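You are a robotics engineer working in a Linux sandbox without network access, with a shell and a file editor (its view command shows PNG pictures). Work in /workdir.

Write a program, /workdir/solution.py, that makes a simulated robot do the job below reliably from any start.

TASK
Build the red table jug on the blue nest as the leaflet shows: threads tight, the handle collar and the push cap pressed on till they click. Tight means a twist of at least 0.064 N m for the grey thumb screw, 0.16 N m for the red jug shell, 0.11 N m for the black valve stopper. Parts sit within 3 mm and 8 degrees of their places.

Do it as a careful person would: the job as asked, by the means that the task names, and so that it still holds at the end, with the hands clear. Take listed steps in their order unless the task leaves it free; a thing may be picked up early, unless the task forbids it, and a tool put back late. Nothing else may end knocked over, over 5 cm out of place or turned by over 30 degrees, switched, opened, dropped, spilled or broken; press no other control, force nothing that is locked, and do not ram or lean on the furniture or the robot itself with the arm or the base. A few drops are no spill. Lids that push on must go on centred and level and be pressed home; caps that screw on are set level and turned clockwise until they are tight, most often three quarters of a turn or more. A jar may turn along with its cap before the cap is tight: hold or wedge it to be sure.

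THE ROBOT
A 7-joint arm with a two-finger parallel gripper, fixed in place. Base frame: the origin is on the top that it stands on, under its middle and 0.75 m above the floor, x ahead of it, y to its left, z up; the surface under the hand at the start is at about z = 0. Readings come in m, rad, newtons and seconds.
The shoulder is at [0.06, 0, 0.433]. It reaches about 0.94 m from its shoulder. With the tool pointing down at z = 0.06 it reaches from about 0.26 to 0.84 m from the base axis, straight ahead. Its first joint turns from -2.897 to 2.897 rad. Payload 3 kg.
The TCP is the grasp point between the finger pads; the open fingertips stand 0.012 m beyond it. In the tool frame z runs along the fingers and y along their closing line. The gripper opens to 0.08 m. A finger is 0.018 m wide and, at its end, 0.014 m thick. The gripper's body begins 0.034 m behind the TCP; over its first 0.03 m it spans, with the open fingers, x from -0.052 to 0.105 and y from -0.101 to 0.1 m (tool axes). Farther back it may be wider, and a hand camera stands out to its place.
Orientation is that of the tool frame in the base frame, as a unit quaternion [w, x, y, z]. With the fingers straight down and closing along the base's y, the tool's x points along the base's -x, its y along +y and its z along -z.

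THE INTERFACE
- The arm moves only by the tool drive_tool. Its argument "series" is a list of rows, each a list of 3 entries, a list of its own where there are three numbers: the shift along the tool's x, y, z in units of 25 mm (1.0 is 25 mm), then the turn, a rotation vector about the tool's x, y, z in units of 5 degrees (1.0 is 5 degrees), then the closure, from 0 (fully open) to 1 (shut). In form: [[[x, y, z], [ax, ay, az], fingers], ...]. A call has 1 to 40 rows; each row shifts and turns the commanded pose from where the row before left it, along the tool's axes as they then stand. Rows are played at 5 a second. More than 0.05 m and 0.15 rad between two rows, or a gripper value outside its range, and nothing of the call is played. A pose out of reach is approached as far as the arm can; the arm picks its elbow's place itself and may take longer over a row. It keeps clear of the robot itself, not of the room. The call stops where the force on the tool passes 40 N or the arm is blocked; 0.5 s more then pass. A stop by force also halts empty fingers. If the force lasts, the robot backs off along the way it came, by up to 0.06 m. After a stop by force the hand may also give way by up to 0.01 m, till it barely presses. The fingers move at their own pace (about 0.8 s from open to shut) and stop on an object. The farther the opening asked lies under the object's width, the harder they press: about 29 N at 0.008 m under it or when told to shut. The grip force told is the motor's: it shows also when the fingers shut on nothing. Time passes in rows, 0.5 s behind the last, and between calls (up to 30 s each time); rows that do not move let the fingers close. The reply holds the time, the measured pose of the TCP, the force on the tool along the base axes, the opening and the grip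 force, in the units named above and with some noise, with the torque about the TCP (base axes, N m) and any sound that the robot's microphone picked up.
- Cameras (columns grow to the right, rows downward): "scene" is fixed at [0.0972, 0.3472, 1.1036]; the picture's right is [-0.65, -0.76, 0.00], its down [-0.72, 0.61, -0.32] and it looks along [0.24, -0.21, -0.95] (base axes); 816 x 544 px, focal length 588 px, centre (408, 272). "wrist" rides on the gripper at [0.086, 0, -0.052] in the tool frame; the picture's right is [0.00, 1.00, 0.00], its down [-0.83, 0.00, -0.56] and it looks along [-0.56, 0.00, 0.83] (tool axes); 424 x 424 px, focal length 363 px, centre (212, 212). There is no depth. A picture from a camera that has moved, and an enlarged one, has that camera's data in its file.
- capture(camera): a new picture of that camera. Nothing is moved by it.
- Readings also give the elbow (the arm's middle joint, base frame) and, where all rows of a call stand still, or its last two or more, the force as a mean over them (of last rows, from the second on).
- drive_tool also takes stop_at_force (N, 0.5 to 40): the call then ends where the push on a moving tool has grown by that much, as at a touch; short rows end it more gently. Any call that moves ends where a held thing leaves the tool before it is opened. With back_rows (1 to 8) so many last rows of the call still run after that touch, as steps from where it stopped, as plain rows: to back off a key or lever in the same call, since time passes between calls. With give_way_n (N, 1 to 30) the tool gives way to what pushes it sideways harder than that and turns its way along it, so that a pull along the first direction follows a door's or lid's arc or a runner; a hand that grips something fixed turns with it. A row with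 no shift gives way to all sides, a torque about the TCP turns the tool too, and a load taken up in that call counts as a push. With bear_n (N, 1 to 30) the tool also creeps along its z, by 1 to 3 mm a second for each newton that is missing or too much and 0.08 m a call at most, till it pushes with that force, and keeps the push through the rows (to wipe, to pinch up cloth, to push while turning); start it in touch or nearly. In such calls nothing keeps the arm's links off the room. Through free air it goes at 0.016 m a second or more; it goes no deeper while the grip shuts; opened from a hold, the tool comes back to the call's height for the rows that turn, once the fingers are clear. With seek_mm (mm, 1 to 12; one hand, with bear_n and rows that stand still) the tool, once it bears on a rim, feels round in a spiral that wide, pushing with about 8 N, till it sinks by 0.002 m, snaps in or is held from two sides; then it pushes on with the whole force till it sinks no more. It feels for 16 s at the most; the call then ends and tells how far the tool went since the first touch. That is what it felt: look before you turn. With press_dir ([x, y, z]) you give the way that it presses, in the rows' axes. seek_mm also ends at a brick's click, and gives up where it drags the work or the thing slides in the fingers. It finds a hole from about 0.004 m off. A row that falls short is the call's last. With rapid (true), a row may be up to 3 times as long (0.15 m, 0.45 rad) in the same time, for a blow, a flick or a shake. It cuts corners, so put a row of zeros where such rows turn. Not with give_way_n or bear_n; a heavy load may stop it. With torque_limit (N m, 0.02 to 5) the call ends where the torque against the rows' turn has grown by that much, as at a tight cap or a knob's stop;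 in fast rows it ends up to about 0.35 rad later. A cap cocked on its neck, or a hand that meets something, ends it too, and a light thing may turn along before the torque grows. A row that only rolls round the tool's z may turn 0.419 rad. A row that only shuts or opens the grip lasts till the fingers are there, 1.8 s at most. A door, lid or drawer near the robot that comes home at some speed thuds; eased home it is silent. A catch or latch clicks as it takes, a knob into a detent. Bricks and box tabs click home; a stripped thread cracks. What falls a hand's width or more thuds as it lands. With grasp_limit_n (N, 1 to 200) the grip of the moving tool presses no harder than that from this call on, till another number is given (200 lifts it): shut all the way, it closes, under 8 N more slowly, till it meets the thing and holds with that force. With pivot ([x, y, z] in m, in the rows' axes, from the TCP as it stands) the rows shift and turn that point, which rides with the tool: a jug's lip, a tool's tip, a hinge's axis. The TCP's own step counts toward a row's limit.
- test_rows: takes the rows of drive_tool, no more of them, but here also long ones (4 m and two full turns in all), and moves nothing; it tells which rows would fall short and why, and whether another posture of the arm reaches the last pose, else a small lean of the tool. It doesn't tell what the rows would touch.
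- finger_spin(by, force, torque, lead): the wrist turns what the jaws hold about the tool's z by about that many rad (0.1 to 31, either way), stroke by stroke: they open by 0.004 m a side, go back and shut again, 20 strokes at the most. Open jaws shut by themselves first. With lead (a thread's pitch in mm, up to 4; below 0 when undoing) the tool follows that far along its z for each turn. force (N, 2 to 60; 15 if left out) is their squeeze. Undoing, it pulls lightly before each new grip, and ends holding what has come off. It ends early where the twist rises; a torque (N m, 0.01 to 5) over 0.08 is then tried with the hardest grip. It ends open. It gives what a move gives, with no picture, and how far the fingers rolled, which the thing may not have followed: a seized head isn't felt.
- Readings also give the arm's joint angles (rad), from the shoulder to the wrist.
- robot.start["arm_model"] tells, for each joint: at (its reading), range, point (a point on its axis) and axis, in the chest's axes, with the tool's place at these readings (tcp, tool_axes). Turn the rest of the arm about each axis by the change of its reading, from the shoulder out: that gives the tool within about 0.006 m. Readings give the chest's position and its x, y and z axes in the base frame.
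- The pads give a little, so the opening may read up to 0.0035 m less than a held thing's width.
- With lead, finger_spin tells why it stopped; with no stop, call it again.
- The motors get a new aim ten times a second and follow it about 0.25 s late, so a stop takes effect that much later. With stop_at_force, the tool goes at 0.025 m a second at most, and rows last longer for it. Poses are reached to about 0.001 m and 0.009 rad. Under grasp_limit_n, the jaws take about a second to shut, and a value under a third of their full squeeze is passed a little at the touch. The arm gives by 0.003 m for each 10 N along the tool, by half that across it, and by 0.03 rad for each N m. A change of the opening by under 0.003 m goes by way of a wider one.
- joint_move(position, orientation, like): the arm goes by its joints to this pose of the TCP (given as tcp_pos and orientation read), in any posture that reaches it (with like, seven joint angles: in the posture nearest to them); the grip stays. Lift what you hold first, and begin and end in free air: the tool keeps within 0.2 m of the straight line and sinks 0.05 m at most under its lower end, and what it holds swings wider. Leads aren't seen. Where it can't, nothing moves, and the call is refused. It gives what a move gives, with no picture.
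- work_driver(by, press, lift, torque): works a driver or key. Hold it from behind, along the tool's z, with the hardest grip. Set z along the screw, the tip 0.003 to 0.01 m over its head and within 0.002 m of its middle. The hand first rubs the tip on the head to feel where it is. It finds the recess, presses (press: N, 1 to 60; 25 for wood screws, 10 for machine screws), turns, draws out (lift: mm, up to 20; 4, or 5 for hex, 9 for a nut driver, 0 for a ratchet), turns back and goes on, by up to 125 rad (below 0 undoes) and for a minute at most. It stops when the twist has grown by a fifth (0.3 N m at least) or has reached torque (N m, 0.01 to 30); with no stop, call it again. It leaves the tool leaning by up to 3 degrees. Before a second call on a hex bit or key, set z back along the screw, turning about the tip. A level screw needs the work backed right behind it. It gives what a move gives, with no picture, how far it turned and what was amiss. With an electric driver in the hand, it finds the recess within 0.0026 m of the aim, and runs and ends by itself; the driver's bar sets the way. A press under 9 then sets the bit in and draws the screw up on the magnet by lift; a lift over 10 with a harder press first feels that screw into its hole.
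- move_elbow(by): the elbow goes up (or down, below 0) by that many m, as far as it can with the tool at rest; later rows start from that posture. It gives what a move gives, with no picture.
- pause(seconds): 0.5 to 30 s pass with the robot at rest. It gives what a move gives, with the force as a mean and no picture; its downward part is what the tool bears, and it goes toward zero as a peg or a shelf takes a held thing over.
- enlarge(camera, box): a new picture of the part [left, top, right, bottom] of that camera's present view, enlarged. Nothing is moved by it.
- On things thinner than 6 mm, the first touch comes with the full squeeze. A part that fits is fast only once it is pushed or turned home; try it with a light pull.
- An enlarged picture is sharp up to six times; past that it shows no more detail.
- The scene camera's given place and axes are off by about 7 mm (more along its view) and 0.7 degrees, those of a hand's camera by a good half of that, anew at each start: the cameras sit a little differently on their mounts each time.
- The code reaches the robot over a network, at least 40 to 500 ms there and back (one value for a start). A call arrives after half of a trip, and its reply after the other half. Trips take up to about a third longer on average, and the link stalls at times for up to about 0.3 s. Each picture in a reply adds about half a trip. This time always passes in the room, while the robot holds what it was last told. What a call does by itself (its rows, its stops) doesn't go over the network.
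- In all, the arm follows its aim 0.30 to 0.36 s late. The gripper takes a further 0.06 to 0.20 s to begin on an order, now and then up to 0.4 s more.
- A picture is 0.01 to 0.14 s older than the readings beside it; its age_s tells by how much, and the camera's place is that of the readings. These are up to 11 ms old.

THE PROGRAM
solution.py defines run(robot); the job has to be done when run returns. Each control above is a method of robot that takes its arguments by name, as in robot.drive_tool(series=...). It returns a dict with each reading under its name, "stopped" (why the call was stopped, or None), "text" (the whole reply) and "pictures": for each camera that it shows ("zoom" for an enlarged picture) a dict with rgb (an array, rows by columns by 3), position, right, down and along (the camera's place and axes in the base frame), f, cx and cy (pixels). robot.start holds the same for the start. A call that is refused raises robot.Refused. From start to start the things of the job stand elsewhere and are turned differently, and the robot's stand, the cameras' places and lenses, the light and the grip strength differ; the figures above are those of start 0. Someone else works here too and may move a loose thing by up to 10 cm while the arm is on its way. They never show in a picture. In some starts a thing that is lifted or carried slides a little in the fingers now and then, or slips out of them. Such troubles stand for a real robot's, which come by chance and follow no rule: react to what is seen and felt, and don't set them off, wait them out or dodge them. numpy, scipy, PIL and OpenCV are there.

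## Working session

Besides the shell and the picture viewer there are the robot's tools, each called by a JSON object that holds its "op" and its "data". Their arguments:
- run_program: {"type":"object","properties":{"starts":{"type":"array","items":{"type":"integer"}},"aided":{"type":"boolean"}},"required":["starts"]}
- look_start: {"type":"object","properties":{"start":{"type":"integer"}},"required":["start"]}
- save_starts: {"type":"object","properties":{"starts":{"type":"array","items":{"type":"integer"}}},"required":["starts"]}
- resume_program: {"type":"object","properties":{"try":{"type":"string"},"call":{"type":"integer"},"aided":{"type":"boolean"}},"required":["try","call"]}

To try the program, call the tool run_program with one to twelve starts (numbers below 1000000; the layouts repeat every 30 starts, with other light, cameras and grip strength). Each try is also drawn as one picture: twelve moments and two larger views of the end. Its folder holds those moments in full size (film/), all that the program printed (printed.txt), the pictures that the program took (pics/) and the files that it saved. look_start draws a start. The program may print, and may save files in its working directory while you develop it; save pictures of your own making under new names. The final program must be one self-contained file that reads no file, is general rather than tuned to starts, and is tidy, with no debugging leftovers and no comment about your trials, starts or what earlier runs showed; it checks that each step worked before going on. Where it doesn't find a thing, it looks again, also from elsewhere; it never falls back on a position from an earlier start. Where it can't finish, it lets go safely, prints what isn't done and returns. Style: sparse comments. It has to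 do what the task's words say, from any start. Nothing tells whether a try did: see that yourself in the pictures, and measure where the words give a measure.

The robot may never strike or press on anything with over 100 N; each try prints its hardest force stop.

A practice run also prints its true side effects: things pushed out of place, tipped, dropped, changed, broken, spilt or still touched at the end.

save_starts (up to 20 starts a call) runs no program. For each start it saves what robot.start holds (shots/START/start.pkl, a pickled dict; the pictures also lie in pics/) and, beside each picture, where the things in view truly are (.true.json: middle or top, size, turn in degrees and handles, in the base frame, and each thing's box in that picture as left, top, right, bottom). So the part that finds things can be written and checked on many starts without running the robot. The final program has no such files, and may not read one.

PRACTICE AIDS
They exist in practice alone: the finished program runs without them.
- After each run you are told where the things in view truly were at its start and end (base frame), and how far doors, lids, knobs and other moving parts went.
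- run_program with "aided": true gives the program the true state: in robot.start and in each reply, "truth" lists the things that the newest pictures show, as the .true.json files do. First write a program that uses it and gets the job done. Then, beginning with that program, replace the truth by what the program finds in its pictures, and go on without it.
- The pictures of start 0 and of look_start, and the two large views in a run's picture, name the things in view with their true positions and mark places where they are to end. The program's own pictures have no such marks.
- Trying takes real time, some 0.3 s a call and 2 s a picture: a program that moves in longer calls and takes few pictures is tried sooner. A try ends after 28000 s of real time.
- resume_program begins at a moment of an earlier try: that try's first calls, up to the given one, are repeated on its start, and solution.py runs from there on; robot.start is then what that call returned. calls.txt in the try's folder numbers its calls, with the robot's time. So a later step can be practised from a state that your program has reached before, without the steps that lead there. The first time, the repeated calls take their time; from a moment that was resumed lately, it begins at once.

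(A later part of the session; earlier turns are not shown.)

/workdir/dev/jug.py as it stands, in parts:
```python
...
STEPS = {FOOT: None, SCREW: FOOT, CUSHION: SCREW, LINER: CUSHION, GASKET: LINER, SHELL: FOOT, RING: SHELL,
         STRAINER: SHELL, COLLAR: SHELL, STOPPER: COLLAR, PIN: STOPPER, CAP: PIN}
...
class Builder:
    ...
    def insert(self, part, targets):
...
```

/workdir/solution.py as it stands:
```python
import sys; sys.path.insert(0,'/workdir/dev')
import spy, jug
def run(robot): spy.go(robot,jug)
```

{"op": "run_program", "data": {"starts": [189,207,181,191,194,196,199,200,201,204,205], "aided": true}}

```text
start 189: the program ran to its end; ended at 1347 s after 912 calls; force stops 0; side effects: none; picture: runs/033_start189/film.png
truly, at the start (base frame, m): black jug foot middle [0.495, 0.359, 0.013], turned -136.0 degrees; brown rubber cushion middle [0.653, 0.564, 0.01], turned -173.0 degrees; wide glass liner middle [0.638, 0.138, 0.056], turned -129.0 degrees; white neck gasket middle [0.586, 0.035, 0.006], turned -1.0 degrees; gold trim ring middle [0.406, 0.007, 0.005], turned 136.0 degrees; steel tea strainer middle [0.489, 0.058, 0.023], turned -160.0 degrees; yellow valve pin middle [0.351, -0.038, 0.015], turned -95.0 degrees; grey thumb screw middle [0.641, 0.345, 0.013], turned 48.0 degrees; red jug shell middle [0.811, 0.245, 0.072], turned -122.0 degrees; black handle collar middle [0.353, 0.181, 0.054], turned -115.0 degrees; black valve stopper middle [0.292, -0.183, 0.014], turned 78.0 degrees; red push cap middle [0.559, 0.282, 0.009], turned 94.0 degrees
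truly, at the end (base frame, m): gold trim ring middle [0.477, 0.188, 0.154], turned 168.0 degrees; red jug shell middle [0.477, 0.187, 0.1], turned 132.0 degrees; black handle collar middle [0.49, 0.2, 0.139], turned -135.0 degrees; black valve stopper middle [0.477, 0.187, 0.196], turned 147.0 degrees; red push cap middle [0.477, 0.187, 0.215], turned 94.0 degrees; jug leaflet middle [0.682, -0.08, 0.133], turned -134.0 degrees
The jug is built.
sim 1347 real 2273 cpu 187 mem 251 ['841:SLID trim ring [ 0.13  1.71 -2.02] 8.32', '1010:SLID handle collar [ 0.11 -2.5  -0.04] 5.24']

start 207: the program ran to its end; ended at 1346 s after 851 calls; force stops 0; side effects: none; picture: runs/033_start207/film.png
truly, at the start (base frame, m): black jug foot middle [0.464, 0.458, 0.013], turned 134.0 degrees; brown rubber cushion middle [0.588, 0.282, 0.01], turned -89.0 degrees; wide glass liner middle [0.74, 0.54, 0.056], turned -139.0 degrees; white neck gasket middle [0.515, 0.361, 0.006], turned 17.0 degrees; gold trim ring middle [0.358, 0.222, 0.005], turned 47.0 degrees; steel tea strainer middle [0.391, 0.099, 0.023], turned -177.0 degrees; grey thumb screw middle [0.754, 0.202, 0.013], turned -169.0 degrees; red jug shell middle [0.634, 0.135, 0.072], turned 138.0 degrees; black valve stopper middle [0.299, 0.047, 0.014], turned 5.0 degrees; red push cap middle [0.294, 0.26, 0.009], turned 129.0 degrees; jug leaflet middle [0.712, -0.055, 0.133], turned -135.0 degrees
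truly, at the end (base frame, m): black jug foot middle [0.477, 0.187, 0.025], turned 132.0 degrees; gold trim ring middle [0.477, 0.187, 0.154], turned 2.0 degrees; red jug shell middle [0.477, 0.187, 0.1], turned -35.0 degrees; black handle collar middle [0.49, 0.2, 0.139], turned -134.0 degrees; black valve stopper middle [0.477, 0.187, 0.196], turned 14.0 degrees; red push cap middle [0.477, 0.187, 0.215], turned 98.0 degrees; jug leaflet middle [0.712, -0.055, 0.133], turned -135.0 degrees
The jug is built.
sim 1346 real 2270 cpu 163 mem 252 ['760:Gone the trim ring has moved', '946:REFUSED joint_move it found no way there; nothin', '1309:SLID push cap [-0.6  -0.64 -0.37] 0.47']

start 181: the program ran to its end; ended at 1299 s after 836 calls; force stops 0; side effects: none; picture: runs/033_start181/film.png
truly, at the start (base frame, m): black jug foot middle [0.601, -0.09, 0.013], turned 9.0 degrees; brown rubber cushion middle [0.719, -0.279, 0.01], turned 83.0 degrees; wide glass liner middle [0.611, -0.263, 0.056], turned 86.0 degrees; white neck gasket middle [0.309, -0.191, 0.006], turned -162.0 degrees; gold trim ring middle [0.258, -0.064, 0.005], turned -155.0 degrees; steel tea strainer middle [0.514, -0.282, 0.023], turned 34.0 degrees; yellow valve pin middle [0.141, -0.193, 0.015], turned 16.0 degrees; grey thumb screw middle [0.72, -0.003, 0.013], turned -32.0 degrees; red jug shell middle [0.839, -0.276, 0.072], turned -21.0 degrees; black handle collar middle [0.039, -0.428, 0.025], turned 161.0 degrees; black valve stopper middle [0.409, -0.269, 0.014], turned 6.0 degrees; red push cap middle [0.262, -0.266, 0.009], turned 8.0 degrees; jug leaflet middle [0.452, -0.493, 0.133], turned -180.0 degrees
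truly, at the end (base frame, m): black jug foot middle [0.42, -0.155, 0.025], turned -3.0 degrees; gold trim ring middle [0.419, -0.155, 0.154], turned -155.0 degrees; red jug shell middle [0.42, -0.155, 0.1], turned 45.0 degrees; black handle collar middle [0.438, -0.155, 0.139], turned -179.0 degrees; black valve stopper middle [0.42, -0.155, 0.196], turned 76.0 degrees; red push cap middle [0.42, -0.155, 0.215], turned 37.0 degrees; jug leaflet middle [0.452, -0.493, 0.133], turned -180.0 degrees
The jug is built.
sim 1299 real 2301 cpu 167 mem 250 ['1217:SLID valve pin [-1.05  1.03  0.8 ] 1.96', '1272:SLID push cap [ 0.25 -1.12 -1.02] 0.52']

start 191: the program ran to its end; ended at 1936 s after 1382 calls; force stops 0; side effects: none; picture: runs/033_start191/film.png
truly, at the start (base frame, m): black jug foot middle [0.482, -0.124, 0.013], turned 100.0 degrees; brown rubber cushion middle [0.333, -0.324, 0.01], turned -14.0 degrees; wide glass liner middle [0.456, -0.295, 0.056], turned -131.0 degrees; white neck gasket middle [0.34, -0.04, 0.006], turned -73.0 degrees; gold trim ring middle [0.231, -0.085, 0.005], turned -70.0 degrees; steel tea strainer middle [0.424, 0.055, 0.023], turned -43.0 degrees; grey thumb screw middle [0.624, -0.028, 0.013], turned 42.0 degrees; red jug shell middle [0.646, -0.191, 0.072], turned -138.0 degrees; black handle collar middle [0.082, -0.33, 0.063], turned 0.0 degrees; black valve stopper middle [0.158, -0.202, 0.014], turned 167.0 degrees; red push cap middle [0.201, -0.35, 0.009], turned 14.0 degrees; jug leaflet middle [0.407, -0.495, 0.133], turned -179.0 degrees
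truly, at the end (base frame, m): black jug foot middle [0.37, -0.155, 0.025], turned 87.0 degrees; gold trim ring middle [0.37, -0.155, 0.154], turned -41.0 degrees; yellow valve pin middle [0.069, -0.449, 0.007], turned 95.0 degrees; red jug shell middle [0.37, -0.155, 0.1], turned 19.0 degrees; black handle collar middle [0.388, -0.155, 0.139], turned -179.0 degrees; black valve stopper middle [0.37, -0.155, 0.196], turned -152.0 degrees; red push cap middle [0.201, -0.35, 0.009], turned 14.0 degrees; red buffer middle [-0.115, -0.22, 0.011], turned -180.0 degrees; jug leaflet middle [0.407, -0.495, 0.133], turned -179.0 degrees; silver core plate middle [-0.22, -0.315, 0.008], turned 180.0 degrees
Stopped, as the valve pin couldn't be fitted. Not fitted: valve pin, push cap.
sim 1936 real 2760 cpu 218 mem 249 ['196:SLID jug foot [-0.7  -0.16  0.16] 2.02', '900:Trouble stopped on the way: stopped in row 3: th', '989:SLID handle collar [-0.43 -0.75  2.  ] 4.51', '1265:Gone the valve pin has moved', '1906:SLID valve pin [ 6.82  0.03 -3.56] 0.73', '1928:Gone the valve pin has moved']

start 194: the program ran to its end; ended at 1157 s after 757 calls; force stops 0; side effects: none; picture: runs/033_start194/film.png
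truly, at the start (base frame, m): black jug foot middle [0.36, 0.345, 0.013], turned 67.0 degrees; brown rubber cushion middle [0.693, 0.535, 0.01], turned 8.0 degrees; wide glass liner middle [0.602, 0.215, 0.056], turned -161.0 degrees; white neck gasket middle [0.327, 0.223, 0.006], turned 58.0 degrees; gold trim ring middle [0.292, 0.05, 0.005], turned -47.0 degrees; steel tea strainer middle [0.451, 0.292, 0.023], turned -36.0 degrees; yellow valve pin middle [0.491, 0.003, 0.015], turned -70.0 degrees; grey thumb screw middle [0.806, 0.243, 0.013], turned -162.0 degrees; red jug shell middle [0.692, 0.315, 0.072], turned -137.0 degrees; black handle collar middle [0.362, -0.176, 0.063], turned 45.0 degrees; black valve stopper middle [0.332, -0.028, 0.014], turned 37.0 degrees; red push cap middle [0.525, 0.036, 0.009], turned -44.0 degrees
truly, at the end (base frame, m): gold trim ring middle [0.442, 0.152, 0.154], turned -18.0 degrees; red jug shell middle [0.442, 0.152, 0.1], turned 171.0 degrees; black handle collar middle [0.455, 0.165, 0.139], turned -135.0 degrees; black valve stopper middle [0.442, 0.152, 0.196], turned 45.0 degrees; red push cap middle [0.442, 0.152, 0.215], turned 15.0 degrees; jug leaflet middle [0.684, -0.058, 0.133], turned -134.0 degrees
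The jug is built.
sim 1156 real 2013 cpu 150 mem 252 []

start 196: the program ran to its end; ended at 1231 s after 840 calls; force stops 0; side effects: none; picture: runs/033_start196/film.png
truly, at the start (base frame, m): black jug foot middle [0.408, 0.39, 0.013], turned 54.0 degrees; brown rubber cushion middle [0.602, 0.429, 0.01], turned -22.0 degrees; wide glass liner middle [0.577, 0.077, 0.056], turned 108.0 degrees; white neck gasket middle [0.358, 0.26, 0.006], turned 100.0 degrees; gold trim ring middle [0.282, 0.168, 0.005], turned -10.0 degrees; steel tea strainer middle [0.639, 0.274, 0.023], turned 83.0 degrees; yellow valve pin middle [0.619, 0.141, 0.015], turned -132.0 degrees; grey thumb screw middle [0.532, 0.275, 0.013], turned -60.0 degrees; red jug shell middle [0.775, 0.328, 0.072], turned 70.0 degrees; black handle collar middle [0.441, -0.295, 0.025], turned -99.0 degrees; black valve stopper middle [0.392, -0.053, 0.014], turned -112.0 degrees; red push cap middle [0.536, -0.011, 0.009], turned -144.0 degrees; jug leaflet middle [0.692, -0.07, 0.133], turned -135.0 degrees; red buffer middle [0.145, -0.237, 0.011], turned -135.0 degrees
truly, at the end (base frame, m): black jug foot middle [0.442, 0.152, 0.025], turned 43.0 degrees; gold trim ring middle [0.441, 0.152, 0.154], turned -40.0 degrees; red jug shell middle [0.442, 0.152, 0.1], turned -101.0 degrees; black handle collar middle [0.455, 0.165, 0.139], turned -134.0 degrees; black valve stopper middle [0.442, 0.152, 0.196], turned -120.0 degrees; red push cap middle [0.442, 0.152, 0.215], turned -114.0 degrees; jug leaflet middle [0.692, -0.07, 0.133], turned -135.0 degrees
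The jug is built.
sim 1231 real 2088 cpu 158 mem 251 ['239:SLID thumb screw [-0.31  0.34 -2.35] 0.21', '948:Gone the valve stopper has moved']

start 199: the program ran to its end; ended at 1658 s after 947 calls; force stops 0; side effects: none; picture: runs/033_start199/film.png
truly, at the start (base frame, m): black jug foot middle [0.658, -0.236, 0.013], turned -98.0 degrees; brown rubber cushion middle [0.357, -0.418, 0.01], turned -165.0 degrees; wide glass liner middle [0.498, -0.252, 0.056], turned -34.0 degrees; white neck gasket middle [0.267, -0.144, 0.006], turned 101.0 degrees; gold trim ring middle [0.243, -0.292, 0.005], turned -81.0 degrees; steel tea strainer middle [0.451, -0.378, 0.023], turned 158.0 degrees; yellow valve pin middle [0.566, -0.345, 0.015], turned 106.0 degrees; grey thumb screw middle [0.393, -0.118, 0.013], turned 152.0 degrees; red jug shell middle [0.775, -0.465, 0.072], turned -114.0 degrees; black handle collar middle [0.087, -0.52, 0.026], turned -90.0 degrees; black valve stopper middle [0.094, -0.307, 0.014], turned -119.0 degrees; red push cap middle [-0.021, -0.335, 0.009], turned 143.0 degrees; jug leaflet middle [0.408, -0.58, 0.133], turned -177.0 degrees
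truly, at the end (base frame, m): black jug foot middle [0.37, -0.255, 0.025], turned -92.0 degrees; gold trim ring middle [0.37, -0.254, 0.154], turned -77.0 degrees; red jug shell middle [0.37, -0.255, 0.1], turned -76.0 degrees; black handle collar middle [0.388, -0.255, 0.139], turned -180.0 degrees; black valve stopper middle [0.37, -0.255, 0.196], turned -48.0 degrees; red push cap middle [0.37, -0.255, 0.215], turned -158.0 degrees; jug leaflet middle [0.408, -0.58, 0.133], turned -177.0 degrees
The jug is built.
sim 1658 real 2531 cpu 169 mem 253 ['649:SLID glass liner [ 0.   -1.24  0.37] 0.78', '1021:SLID trim ring [ 2.14 -0.61 -5.66] 5.72', '1058:Gone the tea strainer has moved', '1616:SLID push cap [-1.31  0.08 -0.57] 0.85']

start 200: the program ran to its end; ended at 1204 s after 854 calls; force stops 0; side effects: none; picture: runs/033_start200/film.png
truly, at the start (base frame, m): black jug foot middle [0.582, 0.248, 0.013], turned -137.0 degrees; brown rubber cushion middle [0.684, 0.345, 0.01], turned 29.0 degrees; wide glass liner middle [0.735, 0.161, 0.056], turned 154.0 degrees; white neck gasket middle [0.391, 0.047, 0.006], turned -89.0 degrees; gold trim ring middle [0.386, 0.237, 0.005], turned -122.0 degrees; steel tea strainer middle [0.569, 0.025, 0.023], turned 63.0 degrees; yellow valve pin middle [0.605, 0.097, 0.015], turned 165.0 degrees; grey thumb screw middle [0.407, 0.336, 0.013], turned -31.0 degrees; red jug shell middle [0.851, 0.267, 0.072], turned -157.0 degrees; black handle collar middle [0.432, -0.285, 0.025], turned 23.0 degrees; black valve stopper middle [0.466, -0.025, 0.014], turned 48.0 degrees; red push cap middle [0.254, -0.083, 0.009], turned 66.0 degrees; jug leaflet middle [0.727, -0.105, 0.133],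 turned -135.0 degrees
truly, at the end (base frame, m): black jug foot middle [0.477, 0.117, 0.025], turned -138.0 degrees; gold trim ring middle [0.477, 0.116, 0.154], turned -151.0 degrees; red jug shell middle [0.477, 0.117, 0.1], turned -117.0 degrees; black handle collar middle [0.49, 0.129, 0.139], turned -136.0 degrees; black valve stopper middle [0.477, 0.117, 0.196], turned 85.0 degrees; red push cap middle [0.477, 0.117, 0.215], turned 95.0 degrees; jug leaflet middle [0.727, -0.105, 0.133], turned -135.0 degrees
The jug is built.
sim 1204 real 2165 cpu 148 mem 249 ['1177:SLID push cap [-0.58  0.18  0.45] 0.93']

start 201: the program ran to its end; ended at 1288 s after 855 calls; force stops 0; side effects: none; picture: runs/033_start201/film.png
truly, at the start (base frame, m): black jug foot middle [0.239, 0.119, 0.013], turned 30.0 degrees; brown rubber cushion middle [0.488, 0.388, 0.01], turned 63.0 degrees; wide glass liner middle [0.727, 0.368, 0.056], turned -95.0 degrees; white neck gasket middle [0.603, 0.087, 0.006], turned -87.0 degrees; gold trim ring middle [0.23, -0.038, 0.005], turned -125.0 degrees; steel tea strainer middle [0.322, 0.045, 0.023], turned 120.0 degrees; yellow valve pin middle [0.256, 0.019, 0.015], turned 155.0 degrees; grey thumb screw middle [0.476, 0.226, 0.013], turned -91.0 degrees; red jug shell middle [0.67, 0.189, 0.072], turned -168.0 degrees; black handle collar middle [0.554, 0.041, 0.025], turned 42.0 degrees; black valve stopper middle [0.367, -0.019, 0.014], turned 4.0 degrees; red push cap middle [0.275, -0.134, 0.009], turned 42.0 degrees
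truly, at the end (base frame, m): gold trim ring middle [0.406, 0.116, 0.154], turned -59.0 degrees; red jug shell middle [0.407, 0.117, 0.1], turned 80.0 degrees; black handle collar middle [0.42, 0.129, 0.139], turned -135.0 degrees; black valve stopper middle [0.407, 0.117, 0.196], turned -19.0 degrees; red push cap middle [0.407, 0.117, 0.215], turned 72.0 degrees; jug leaflet middle [0.651, -0.104, 0.133], turned -135.0 degrees
The jug is built.
sim 1288 real 2323 cpu 211 mem 252 ['857:Gone the handle collar has moved', '995:SLID handle collar [0.29 0.05 1.95] 0.77', '1254:SLID push cap [-0.92  0.22 -0.09] 0.95']

start 204: the program ran to its end; ended at 1477 s after 892 calls; force stops 0; side effects: none; picture: runs/033_start204/film.png
truly, at the start (base frame, m): black jug foot middle [0.372, 0.338, 0.013], turned -78.0 degrees; brown rubber cushion middle [0.688, 0.378, 0.01], turned -69.0 degrees; wide glass liner middle [0.513, 0.431, 0.056], turned 27.0 degrees; white neck gasket middle [0.331, -0.009, 0.006], turned -142.0 degrees; gold trim ring middle [0.581, 0.225, 0.005], turned -36.0 degrees; steel tea strainer middle [0.494, 0.249, 0.023], turned 90.0 degrees; yellow valve pin middle [0.267, -0.094, 0.015], turned -2.0 degrees; grey thumb screw middle [0.588, 0.389, 0.013], turned -172.0 degrees; red jug shell middle [0.78, 0.302, 0.072], turned 64.0 degrees; black handle collar middle [0.437, -0.218, 0.025], turned -125.0 degrees; black valve stopper middle [0.243, 0.059, 0.014], turned 137.0 degrees; red push cap middle [0.485, 0.09, 0.009], turned -125.0 degrees; jug leaflet middle [0.672, -0.03, 0.133], turned -135.0 degrees
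truly, at the end (base frame, m): black jug foot middle [0.407, 0.187, 0.025], turned -137.0 degrees; gold trim ring middle [0.406, 0.187, 0.154], turned -36.0 degrees; red jug shell middle [0.407, 0.187, 0.1], turned -48.0 degrees; black handle collar middle [0.419, 0.201, 0.139], turned -132.0 degrees; black valve stopper middle [0.407, 0.187, 0.196], turned 178.0 degrees; red push cap middle [0.407, 0.187, 0.215], turned -94.0 degrees; jug leaflet middle [0.672, -0.03, 0.133], turned -135.0 degrees
The jug is built.
sim 1477 real 2441 cpu 161 mem 250 ['229:SLID jug foot [-0.4   0.41 -0.01] 1.97', '460:Gone the cushion has moved']

start 205: the program ran to its end; ended at 1334 s after 839 calls; force stops 0; side effects: none; picture: runs/033_start205/film.png
truly, at the start (base frame, m): black jug foot middle [0.376, 0.419, 0.013], turned 93.0 degrees; brown rubber cushion middle [0.727, 0.4, 0.01], turned 127.0 degrees; wide glass liner middle [0.617, 0.211, 0.056], turned -49.0 degrees; white neck gasket middle [0.263, 0.15, 0.006], turned 27.0 degrees; gold trim ring middle [0.505, 0.114, 0.005], turned 158.0 degrees; steel tea strainer middle [0.492, 0.359, 0.023], turned 23.0 degrees; yellow valve pin middle [0.574, 0.151, 0.015], turned -163.0 degrees; grey thumb screw middle [0.632, 0.322, 0.013], turned -42.0 degrees; red jug shell middle [0.803, 0.289, 0.072], turned 34.0 degrees; black handle collar middle [0.347, -0.257, 0.025], turned -94.0 degrees; black valve stopper middle [0.262, -0.041, 0.014], turned -177.0 degrees; red push cap middle [0.288, 0.086, 0.009], turned 42.0 degrees; jug leaflet middle [0.663, -0.031, 0.133], turned -133.0 degrees
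truly, at the end (base frame, m): black jug foot middle [0.407, 0.187, 0.025], turned 42.0 degrees; gold trim ring middle [0.406, 0.187, 0.154], turned -171.0 degrees; red jug shell middle [0.407, 0.187, 0.1], turned -169.0 degrees; black handle collar middle [0.419, 0.2, 0.139], turned -134.0 degrees; black valve stopper middle [0.407, 0.187, 0.196], turned -110.0 degrees; red push cap middle [0.407, 0.187, 0.215], turned 72.0 degrees; jug leaflet middle [0.663, -0.031, 0.133], turned -133.0 degrees
The jug is built.
sim 1333 real 2291 cpu 166 mem 252 ['820:SLID trim ring [-0.09 -0.1   0.21] 3.53', '936:REFUSED joint_move it found no way there; nothin']
```

```bash
cd /workdir
cat dev/lg.sh; awk '/===== valve pin/{f=1} f' runs/033_start191/log.txt | cut -c1-190 | awk '!/lead|bear/' | head -130
```

```text
#!/bin/bash
# lg.sh RUN from to [true]
grep -v -e ' aim out of' -e ' aim no free' -e ' stop stopped in row .*\(as was asked\|amount asked\)' runs/$1/log.txt | { [ -n "$4" ] && cat || grep -v ' true '; } | awk -v a=${2:-0} -v b=${3:-99999} '$1>=a && $1<=b' | sed -e 's/  */ /g' -e 's/\[ /[/g' -e 's/; the commanded pose.*one//' | cut -c1-${W:-150}
1258 #856 ===== valve pin
1258 #856 move valve pin insert slant 0.00 0.00 spot [ 0.   0.  26.5] 6.00 0.00
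1265 #860    true [  46. -441.    6.] -96.00 80 [-3. 16.] tcp [  61.  -414.1   86.1]
1265 #860 sight valve pin [ 3.15 -2.06 -0.  ] [  62.69 -416.13   -0.  ] 0.05 0.00
1265 #860 TROUBLE Gone the valve pin has moved
1286 #876 hunt valve pin 1.40 [  44.96 -443.56    0.  ]
1301 #888 examine valve pin 1.32 [-0.99  0.02  0.16] 0.65
1301 #888 accept valve pin 1.32 [  53.22 -427.55    4.71] [-0.99  0.02  0.16]
1301 #888 move valve pin park slant 0.04 0.04 spot [ 0.   0.  26.5] 6.00 0.00
1310 #892    true [  46. -441.    6.] -96.00 80 [-3. 16.] tcp [  39.2 -451.9   67. ]
1310 #892 sight valve pin [ 0.29 -0.4   0.17] [  53.51 -427.94    4.88] 0.63 0.00
1312 #894    true [  46. -441.    6.] -96.00 80 [-3. 16.] tcp [  38.9 -450.    37.4]
1312 #894 sight valve pin [ 0.44 -0.07 -0.27] [  53.66 -427.61    4.44] 0.59 0.00
1319 #901    true [  47. -441.    8.] -55.00 80 [-3. 19.] tcp [  41.5 -450.5   16.1]
1319 #901 grip valve pin [1.01 1.76 0.32] 0.57 12.90 at [  53.77 -427.67    4.45]
1320 #903    true [  46. -439.   30.] -55.00 80 [19. 42.] tcp [  41.  -449.3   38.4]
1320 #903 held valve pin [-0.17 -0.35  0.14] 0.18 0.78 0.76 12.90 at [  54.15 -424.65   27.07]
1323 #906    true [  11. -451.   29.] -75.00 80 [18. 40.] tcp [   2.7 -459.1   37.1]
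1323 #906 held valve pin [-0.01  0.03 -0.  ] 0.04 0.77 0.78 12.90 at [  23.36 -439.78   25.87]
1330 #911    stop stopped in row 11: the force on the tool changed by as much as was asked; the commanded pose now lies on the r [-0.20 0.10 -0.10]
1338 #917    true [  11. -454.    6.] -174.00 80 [-4. 17.] tcp [   8.4 -452.3  218.5]
1343 #920    true [  11. -454.    6.] -174.00 80 [-4. 17.] tcp [  -1.4 -452.9  218. ]
1346 #923    true [  11. -454.    6.] -174.00 80 [-4. 17.] tcp [  -2.  -370.9  201.8]
1350 #926    true [  11. -454.    6.] -174.00 80 [-4. 17.] tcp [  17.3 -450.3  217.6]
1350 #926 accept valve pin 1.32 [  21.83 -442.76    4.52] [-0.98 -0.08  0.18]
1350 #926 move valve pin park slant 0.08 0.04 spot [ 0.   0.  26.5] 6.00 0.00
1361 #931    true [  11. -454.    6.] -174.00 80 [-4. 17.] tcp [   3.2 -469.2   68.2]
1361 #931 sight valve pin [-0.07 -0.84  0.33] [  21.76 -443.6     4.84] 0.64 0.00
1363 #933    true [  11. -454.    6.] -174.00 80 [-4. 17.] tcp [   5.9 -463.8   39.4]
1363 #933 sight valve pin [ 0.03 -0.8   0.24] [  21.86 -443.56    4.76] 0.61 0.00
1370 #940    true [  13. -453.    7.] 177.00 81 [-4. 17.] tcp [   3.4 -464.1   17.1]
1370 #940 grip valve pin [0.94 1.03 0.07] 0.43 13.20 at [  21.98 -443.67    4.74]
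1371 #942    true [  14. -451.   30.] 177.00 81 [20. 40.] tcp [   4.5 -463.    40.3]
1371 #942 held valve pin [-0.17 -0.23  0.17] 0.05 0.67 0.66 13.20 at [  24.02 -441.54   28.01]
1374 #945    true [  14. -449.   28.] -170.00 83 [18. 37.] tcp [   2.7 -459.6   37.8]
1374 #945 held valve pin [-0.18 -0.23  0.14] 0.09 0.67 0.67 13.20 at [  23.98 -439.5    25.97]
1380 #950    stop stopped in row 11: the force on the tool changed by as much as was asked; the commanded pose now lies on the r [-0.40 0.20 0.10]
1388 #956    true [  11. -448.    7.] 135.00 90 [-1. 15.] tcp [   8.5 -450.   221. ]
1393 #959    true [  11. -448.    7.] 135.00 90 [-1. 15.] tcp [  -2.7 -449.5  219.9]
1396 #962    true [  11. -448.    7.] 135.00 90 [-1. 15.] tcp [  -1.1 -368.6  203.5]
1399 #965    true [  11. -448.    7.] 135.00 90 [-1. 15.] tcp [  17.4 -447.8  219.4]
1399 #965 accept valve pin 1.31 [  22.26 -437.74    7.98] [-0.96  0.28 -0.  ]
1399 #965 move valve pin park slant 0.21 0.35 spot [ 0.   0.  26.5] 6.00 0.00
1413 #970    true [  11. -448.    7.] 135.00 90 [-1. 15.] tcp [   0.1 -464.    66.5]
1413 #970 sight valve pin [ 0.01 -0.72  0.11] [  22.27 -438.46    8.09] 0.65 0.00
1415 #972    true [  11. -448.    7.] 135.00 90 [-1. 15.] tcp [   3.4 -458.3   39.3]
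1415 #972 sight valve pin [ 0.15 -0.5  -0.05] [  22.4  -438.24    7.93] 0.62 0.00
1422 #979    true [  10. -448.    8.] 135.00 90 [-1. 16.] tcp [   4.6 -454.8   17.8]
1422 #979 grip valve pin [0.23 0.3  0.13] 0.62 12.70 at [  22.09 -437.93    7.96]
1423 #981    true [  11. -447.   30.] 135.00 90 [22. 38.] tcp [   4.7 -452.9   40. ]
1423 #981 held valve pin [ 0.28  0.24 -0.19] 0.11 0.81 0.80 12.70 at [  22.46 -435.77   30.28]
1430 #984    true [ -85. -454.   28.] 63.00 81 [16. 40.] tcp [ -92.3 -451.3   39. ]
1430 #984 held valve pin [-0.6   0.42  0.4 ] 0.02 0.79 0.77 12.70 at [ -73.12 -465.26   26.09]
1436 #989    stop stopped in row 8: the force on the tool changed by as much as was asked; the commanded pose now lies on the ro [-0.20 -0.40 1.10]
1449 #996    true [ -79. -449.    7.] -142.00 90 [-2. 17.] tcp [-115.6 -479.6  217.5]
1453 #999    true [ -79. -449.    7.] -142.00 90 [-2. 17.] tcp [ -95.4 -449.1  220.7]
1456 #1002    true [ -79. -449.    7.] -142.00 90 [-2. 17.] tcp [ -78.  -370.3  204.5]
1459 #1005    true [ -79. -449.    7.] -142.00 90 [-2. 17.] tcp [ -75.  -451.7  220.9]
1459 #1005 accept valve pin 1.31 [ -68.83 -461.68    8.16] [-0.99  0.13 -0.  ]
1459 #1005 move valve pin park slant 0.05 0.23 spot [ 0.   0.  26.5] 6.00 0.00
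1466 #1009    true [ -79. -449.    7.] -142.00 90 [-2. 17.] tcp [ -87.7 -441.4   66. ]
1466 #1009 sight valve pin [-0.48  0.3  -0.11] [ -69.31 -461.37    8.05] 0.63 0.00
1468 #1011    true [ -79. -449.    7.] -142.00 90 [-2. 17.] tcp [ -88.7 -442.1   38.8]
1468 #1011 sight valve pin [-0.1   0.03 -0.73] [ -68.93 -461.65    7.43] 0.56 0.00
1475 #1018    true [ -79. -449.    7.] -142.00 90 [-3. 16.] tcp [ -86.4 -440.7   15.7]
1475 #1018 grip valve pin [-0.45  0.24  0.07] 0.65 12.60 at [ -68.77 -461.52    7.44]
1476 #1020    true [ -78. -448.   28.] -142.00 90 [19. 38.] tcp [ -85.3 -440.2   37.2]
1476 #1020 held valve pin [ 0.1  -0.12 -0.2 ] 0.11 0.85 0.83 12.60 at [ -67.96 -460.66   29.02]
1479 #1023    true [ -85. -454.   28.] -157.00 81 [16. 39.] tcp [ -92.1 -448.5   37.9]
1479 #1023 held valve pin [-0.5   0.36  0.45] 0.10 0.86 0.85 12.60 at [ -72.94 -465.09   25.9 ]
1486 #1028    stop stopped in row 10: the force on the tool changed by as much as was asked; the commanded pose now lies on the r [0.10 0.30 0.60]
1501 #1035    true [ -81. -452.    7.] -137.00 90 [-3. 17.] tcp [-116.  -481.6  214. ]
1505 #1038    true [ -81. -452.    7.] -137.00 90 [-3. 17.] tcp [ -95.1 -449.6  220.3]
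1508 #1041    true [ -81. -452.    7.] -137.00 90 [-3. 17.] tcp [ -78.6 -369.8  203.1]
1512 #1044    true [ -81. -452.    7.] -137.00 90 [-3. 17.] tcp [ -74.8 -451.3  218.6]
1512 #1044 accept valve pin 1.27 [ -69.84 -463.62    7.89] [-1.    0.07 -0.02]
1512 #1044 move valve pin park slant 0.07 0.16 spot [ 0.   0.  26.5] 6.00 0.00
1518 #1048    true [ -81. -452.    7.] -137.00 90 [-3. 17.] tcp [ -86.1 -440.7   65.9]
1518 #1048 sight valve pin [-0.51  0.25 -0.24] [ -70.35 -463.37    7.65] 0.64 0.00
1520 #1050    true [ -81. -452.    7.] -137.00 90 [-3. 17.] tcp [ -88.6 -443.7   39. ]
1520 #1050 sight valve pin [-0.58  0.36 -0.14] [ -70.42 -463.26    7.74] 0.65 0.00
1526 #1056    true [ -81. -452.    8.] -137.00 90 [-2. 18.] tcp [ -88.9 -443.2   16.7]
1526 #1056 grip valve pin [ 0.18 -0.55  0.36] 0.60 13.00 at [ -70.31 -463.15    7.73]
1527 #1058    true [ -80. -452.   29.] -137.00 90 [19. 39.] tcp [ -87.6 -443.1   38. ]
1527 #1058 held valve pin [-0.11  0.07  0.05] 0.02 0.82 0.83 13.00 at [ -68.63 -463.42   29.37]
1530 #1061    true [ -86. -454.   28.] 173.00 81 [16. 40.] tcp [ -86.  -444.2   38.7]
1530 #1061 held valve pin [-0.03  0.52  0.51] 0.03 0.84 0.83 13.00 at [ -85.12 -469.91   26.12]
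1537 #1066    stop stopped in row 11: the force on the tool changed by as much as was asked; the commanded pose now lies on the r [-0.40 -0.60 0.30]
1546 #1072    true [ -87. -454.    7.] -179.00 90 [-3. 17.] tcp [  -4.5 -446.1  202.9]
1550 #1075    true [ -87. -454.    7.] -179.00 90 [-3. 17.] tcp [ -86.3 -443.4  219.2]
1554 #1078    true [ -87. -454.    7.] -179.00 90 [-3. 17.] tcp [-148.9 -437.3  270.7]
1557 #1081    true [ -87. -454.    7.] -179.00 90 [-3. 17.] tcp [ -91.1 -462.1  219.6]
1557 #1081 accept valve pin 1.30 [ -86.37 -469.89    8.06] [-0.99 -0.1  -0.01]
1557 #1081 move valve pin park slant 0.08 0.23 spot [ 0.   0.  26.5] 6.00 0.00
1562 #1085    true [ -87. -454.    7.] -179.00 90 [-3. 17.] tcp [ -83.3 -442.6   66.4]
1562 #1085 sight valve pin [ 0.65  0.46 -0.34] [ -85.72 -469.43    7.72] 0.57 0.00
1564 #1087    true [ -87. -454.    7.] -179.00 90 [-3. 17.] tcp [ -85.6 -442.1   37.4]
1564 #1087 sight valve pin [ 0.6   0.82 -1.05] [ -85.77 -469.07    7.01] 0.55 0.00
1569 #1092    true [ -87. -454.    7.] -179.00 90 [-3. 17.] tcp [ -86.5 -441.8   15.5]
1569 #1092 grip valve pin [-0.04  0.04 -0.03] 0.51 12.70 at [ -85.53 -469.06    6.99]
1570 #1094    true [ -87. -452.   31.] -179.00 90 [21. 41.] tcp [ -87.  -440.5   39.4]
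1570 #1094 held valve pin [-0.25  2.26 -1.94] 1.15 0.51 0.44 13.30 at [ -86.05 -467.7    30.83]
1574 #1097    true [-114. -455.   29.] 127.00 81 [17. 41.] tcp [-105.  -448.5   38.9]
1574 #1097 held valve pin [ 0.4   0.51 -0.51] 0.37 0.66 0.63 13.00 at [-123.09 -465.36   26.17]
1578 #1100    stop stopped in row 10: the force on the tool changed by as much as was asked; the commanded pose now lies on the r [0.00 0.30 0.90]
1586 #1106    true [-114. -457.    6.] 121.00 80 [-6. 18.] tcp [-110.4 -451.8  218.6]
1591 #1109    true [-114. -457.    6.] 121.00 80 [-6. 18.] tcp [-120.1 -448.5  220. ]
1594 #1112    true [-114. -457.    6.] 121.00 80 [-6. 18.] tcp [ -99.5 -370.6  202.8]
1597 #1115    true [-114. -457.    6.] 121.00 80 [-6. 18.] tcp [-100.4 -450.8  218.7]
1597 #1115 accept valve pin 1.37 [-125.62 -466.43    4.73] [-0.99 -0.06  0.16]
1597 #1115 move valve pin park slant 0.07 0.04 spot [ 0.   0.  26.5] 6.00 0.00
1608 #1120    true [-114. -457.    6.] 121.00 80 [-6. 18.] tcp [-103.9 -446.1   67.9]
1608 #1120 sight valve pin [0.11 0.06 0.44] [-125.51 -466.36    5.17] 0.56 0.00
1610 #1122    true [-114. -457.    6.] 121.00 80 [-6. 18.] tcp [-105.  -446.9   39.6]
1610 #1122 sight valve pin [-0.23 -0.14  1.18] [-125.85 -466.57    5.91] 0.59 0.00
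1616 #1129    true [-114. -456.    6.] 120.00 80 [-6. 18.] tcp [-104.2 -448.7   18.1]
1616 #1129 grip valve pin [-0.26 -0.49 -0.09] 0.55 12.80 at [-126.23 -466.03    5.87]
1618 #1131    true [-115. -457.   29.] 120.00 80 [17. 41.] tcp [-105.2 -448.9   40.6]
1618 #1131 held valve pin [-0.19 -0.12  0.28] 0.67 0.77 0.77 12.80 at [-127.63 -466.48   28.2 ]
1620 #1134    true [-111. -453.   26.] 130.00 79 [14. 38.] tcp [-102.7 -444.8   38. ]
1620 #1134 held valve pin [-0.16 -0.14  0.21] 0.68 0.74 0.73 12.80 at [-122.14 -465.49   25.05]
1626 #1138    stop stopped in row 10: the force on the tool changed by as much as was asked; the commanded pose now lies on the r [0.20 -0.20 0.80]
1634 #1144    true [-110. -453.    7.] 136.00 90 [-2. 16.] tcp [-110.4 -451.9  220.7]
1639 #1147    true [-110. -453.    7.] 136.00 90 [-2. 16.] tcp [-119.7 -449.8  221.2]
1642 #1150    true [-110. -453.    7.] 136.00 90 [-2. 16.] tcp [ -99.1 -371.8  204.9]
1645 #1153    true [-110. -453.    7.] 136.00 90 [-2. 16.] tcp [ -99.9 -452.5  220.7]
1645 #1153 accept valve pin 1.32 [-120.58 -464.      7.85] [-0.98 -0.21 -0.01]
1645 #1153 move valve pin park slant 0.04 0.23 spot [ 0.   0.  26.5] 6.00 0.00
1656 #1158    true [-110. -453.    7.] 136.00 90 [-2. 16.] tcp [-105.2 -439.4   65.8]
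1656 #1158 sight valve pin [ 0.29 -0.3   0.35] [-120.29 -464.3     8.2 ] 0.60 0.00
```

```bash
cd /workdir; W=200 dev/lg.sh 033_start191 870 935 | head -30; echo; grep -l "isn't in the fingers" runs/*/log.txt; grep -h "TROUBLE" runs/02[2-9]*/log.txt runs/03*/log.txt | cut -d' ' -f3- | cut -c1-70 | sort | uniq -c | sort -rn | head -40; grep -h "HEARD" runs/03*/log.txt runs/027*/log.txt | cut -d' ' -f3- | sort | uniq -c
```

```text
885 #624 sight handle collar [0.51 1.01 -1.52] [101.61 -330.78 80.53] 0.55 0.00
887 #626 sight handle collar [0.96 0.93 -1.72] [102.06 -330.86 80.33] 0.53 0.00
896 #633 grip handle collar [1.03 0.01 0.13] 0.47 57.70 at [101.95 -331.51 80.33]
897 #635 held handle collar [0.01 -0. 0. ] 0.02 0.75 0.74 57.70 at [101.65 -330.68 102.26]
900 #636 stop stopped in row 3: the held thing left the tool [0.80 1.00 -0.40]
900 #636 TROUBLE Trouble stopped on the way: stopped in row 3: the held thing left the tool
920 #652 hunt handle collar 1.13 [72.42 -404.15 0. ]

runs/024_start6/log.txt
runs/024_start9/log.txt
runs/027_start125/log.txt
     21 TROUBLE NoWay no free way
     11 TROUBLE Trouble the valve stopper doesn't get tight
      5 TROUBLE Trouble stopped on the way: the held thing left the tool; the 
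      3 TROUBLE again it found no way there; nothing moved
      3 TROUBLE NoWay it found no way there; nothing moved
      3 TROUBLE Gone the thumb screw has moved
      3 TROUBLE Gone the neck gasket has moved
      3 TROUBLE Gone the handle collar isn't on the jug
      3 TROUBLE Gone the handle collar has moved
      3 TROUBLE Gone the cushion has moved
      2 TROUBLE again the handle collar doesn't go in
      2 TROUBLE Trouble the handle collar doesn't go in
      2 TROUBLE Trouble stopped on the way: stopped in row 6: the held thing l
      2 TROUBLE Trouble stopped on the way: stopped in row 2: the held thing l
      2 TROUBLE NoWay no room to set the valve pin down
      2 TROUBLE NoWay no room to set the handle collar down
      2 TROUBLE Gone the valve stopper isn't in the fingers
      2 TROUBLE Gone the valve pin has moved
      2 TROUBLE Gone the jug shell has moved
      2 TROUBLE Gone the fingers met something at the valve stopper
      1 TROUBLE again no free way
      1 TROUBLE Trouble the valve pin doesn't go in
      1 TROUBLE Trouble stopped on the way: the force on the tool passed its l
      1 TROUBLE Trouble stopped on the way: stopped in row 5: the held thing l
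      1 TROUBLE Trouble stopped on the way: stopped in row 3: the held thing l
      1 TROUBLE NoWay the arm fell short
      1 TROUBLE Gone the valve stopper has moved
      1 TROUBLE Gone the trim ring has moved
      1 TROUBLE Gone the tea strainer has moved
      1 TROUBLE Gone the push cap has moved
      1 TROUBLE Gone the jug foot isn't in the fingers
      1 TROUBLE Gone the glass liner has moved
      1 TROUBLE Gone the foot has moved
      1   if r['time']>s.limit or sum('SLID' not in e and 'HEARD' not in e for e in s.events)>s.most: raise RuntimeError('dev limit')
     56 HEARD snap
      2 HEARD thud
```

```bash
cd /workdir; grep -n "def rests" -A32 src/b_shapes.py; grep -n "def resting" -A8 src/b_shapes.py; python3 - <<'E'
import sys; sys.path.insert(0,'/workdir/dev')
from jug import *
for p in STEPS: print(p.name,[round(float(np.degrees(np.arccos(np.clip(a[2,2],-1,1))))) for a in p.shape.rests])
E
```

```text
180:    def rests(self):
181-        """The axes of each way that the shape can lie on a table."""
182-        corners = self.surface[0][spatial.ConvexHull(self.surface[0]).vertices] - self.core
183-        tilts = np.radians(np.arange(0, 181, 3))
184-        sides = [0.0] if self.round else np.radians(np.arange(0, 360, 3))
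185-        turns = np.array([[turn([0, tilt, 0]) @ yawed(side) for side in sides] for tilt in tilts])
186-        heights = -(turns[..., 2, :] @ corners.T).min(-1)
187-        heights[0], heights[-1] = heights[0].mean(), heights[-1].mean()
188-        lowest = heights <= ndimage.minimum_filter(heights, 13, mode=("nearest", "wrap"))
189-        lowest[:4, 1:] = lowest[-4:, 1:] = False
190-        return turns[lowest]
191-
192-    def resting(self, axes, point=(0, 0, 0)):
193-        """The pose with these axes that has its core over the point and touches the table."""
194-        pose = Pose(point - axes @ self.core, axes)
195-        return pose.raised(-(pose @ self.surface[0])[:, 2].min())
196-
197-    def distance(self, points):
198-        return np.min([solid.distance(points) for solid in self.solids], 0)
199-
200-    def hides(self, points, eye):
201-        steps = np.r_[1:12:1.0, 12:60:1.5, 60:150:3.0] * MM
202-        rays = points[:, None] + steps[:, None] * unit(eye - points)[:, None]
203-        return (self.distance(rays) < -0.2 * MM).any(1)
204-
205-    def edges(self, eye):
206-        points, tangents = joined(solid.edges(eye) for solid in self.solids)
207-        seen = ~self.hides(points, eye)
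208-        return points[seen], tangents[seen]
192:    def resting(self, axes, point=(0, 0, 0)):
193-        """The pose with these axes that has its core over the point and touches the table."""
194-        pose = Pose(point - axes @ self.core, axes)
195-        return pose.raised(-(pose @ self.surface[0])[:, 2].min())
196-
197-    def distance(self, points):
198-        return np.min([solid.distance(points) for solid in self.solids], 0)
199-
200-    def hides(self, points, eye):
jug foot [0, 180]
thumb screw [0, 54, 90, 180]
cushion [0, 90, 180]
glass liner [0, 90, 180]
neck gasket [0, 180]
jug shell [0, 96, 180]
trim ring [0, 180]
tea strainer [0, 81, 180]
handle collar [90, 90, 180]
valve stopper [0, 180]
valve pin [81, 180]
push cap [0, 90, 180]
```

```bash
cd /workdir; for f in $(grep -l "held thing l" runs/*/log.txt); do echo "== $f"; grep -v " true " $f | awk '/ (move|held) /{last=$0} /TROUBLE.*held thing l/{print last; print; w=1} w&&/accept/{print; w=0}' | sed 's/  */ /g' | cut -c1-130; done
```

```text
== runs/022_start1/log.txt
662 #416 TROUBLE Trouble stopped on the way: the held thing left the tool; the commanded pose is now the measured one
662 #416 TROUBLE Trouble stopped on the way: the held thing left the tool; the commanded pose is now the measured one
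707 #444 accept trim ring 1.22 [483.68 -74.28 7.98] [-0.11 -0.2 0.97]
732 #459 TROUBLE Trouble stopped on the way: stopped in row 5: the held thing left the tool; the commanded pose is now the measure
732 #459 TROUBLE Trouble stopped on the way: stopped in row 5: the held thing left the tool; the commanded pose is now the measure
776 #488 accept trim ring 1.39 [453.33 -58.45 1.06] [-0.01 0. 1. ]
== runs/024_start9/log.txt
719 #517 TROUBLE Trouble stopped on the way: the held thing left the tool; the commanded pose is now the measured one
719 #517 TROUBLE Trouble stopped on the way: the held thing left the tool; the commanded pose is now the measured one
762 #546 accept jug shell 1.42 [811.22 240.41 -0.67] [0. 0. 1.]
== runs/027_start127/log.txt
514 #300 TROUBLE Trouble stopped on the way: stopped in row 2: the held thing left the tool; the commanded pose is now the measure
514 #300 TROUBLE Trouble stopped on the way: stopped in row 2: the held thing left the tool; the commanded pose is now the measure
563 #329 accept cushion 1.51 [433.54 627.25 0. ] [ 0. -0. 1.]
1090 #650 TROUBLE Trouble stopped on the way: stopped in row 2: the held thing left the tool; the commanded pose is now the measur
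1090 #650 TROUBLE Trouble stopped on the way: stopped in row 2: the held thing left the tool; the commanded pose is now the measur
1141 #679 accept tea strainer 1.38 [363.08 382.94 -0. ] [-0. 0. 1.]
== runs/031_start151/log.txt
460 #296 TROUBLE Trouble stopped on the way: the held thing left the tool; the commanded pose is now the measured one
460 #296 TROUBLE Trouble stopped on the way: the held thing left the tool; the commanded pose is now the measured one
500 #324 accept glass liner 1.11 [ 615.84 -265.93 -0. ] [ 0. -0. 1.]
996 #631 TROUBLE Trouble stopped on the way: stopped in row 6: the held thing left the tool; the commanded pose is now the measure
996 #631 TROUBLE Trouble stopped on the way: stopped in row 6: the held thing left the tool; the commanded pose is now the measure
1042 #659 accept handle collar 1.22 [ -11.76 -348.03 29.6 ] [ 0.4 -0.92 0.01]
== runs/031_start152/log.txt
616 #361 TROUBLE Trouble stopped on the way: the held thing left the tool; the commanded pose is now the measured one
616 #361 TROUBLE Trouble stopped on the way: the held thing left the tool; the commanded pose is now the measured one
689 #401 accept thumb screw 1.40 [551.72 366.01 0. ] [ 0. -0. 1.]
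== runs/031_start163/log.txt
592 #371 TROUBLE Trouble stopped on the way: the held thing left the tool; the commanded pose is now the measured one
592 #371 TROUBLE Trouble stopped on the way: the held thing left the tool; the commanded pose is now the measured one
655 #411 accept jug shell 1.30 [198.82 623.17 -0.02] [0. 0. 1.]
== runs/031_start165/log.txt
1142 #657 TROUBLE Trouble stopped on the way: stopped in row 6: the held thing left the tool; the commanded pose is now the measur
1142 #657 TROUBLE Trouble stopped on the way: stopped in row 6: the held thing left the tool; the commanded pose is now the measur
1189 #685 accept valve stopper 1.35 [258.76 208.56 -0. ] [0. 0. 1.]
== runs/033_start191/log.txt
900 #636 TROUBLE Trouble stopped on the way: stopped in row 3: the held thing left the tool; the commanded pose is now the measure
900 #636 TROUBLE Trouble stopped on the way: stopped in row 3: the held thing left the tool; the commanded pose is now the measure
950 #664 accept handle collar 1.14 [ 91. -401.19 26.96] [0.31 0.95 0.04]
```

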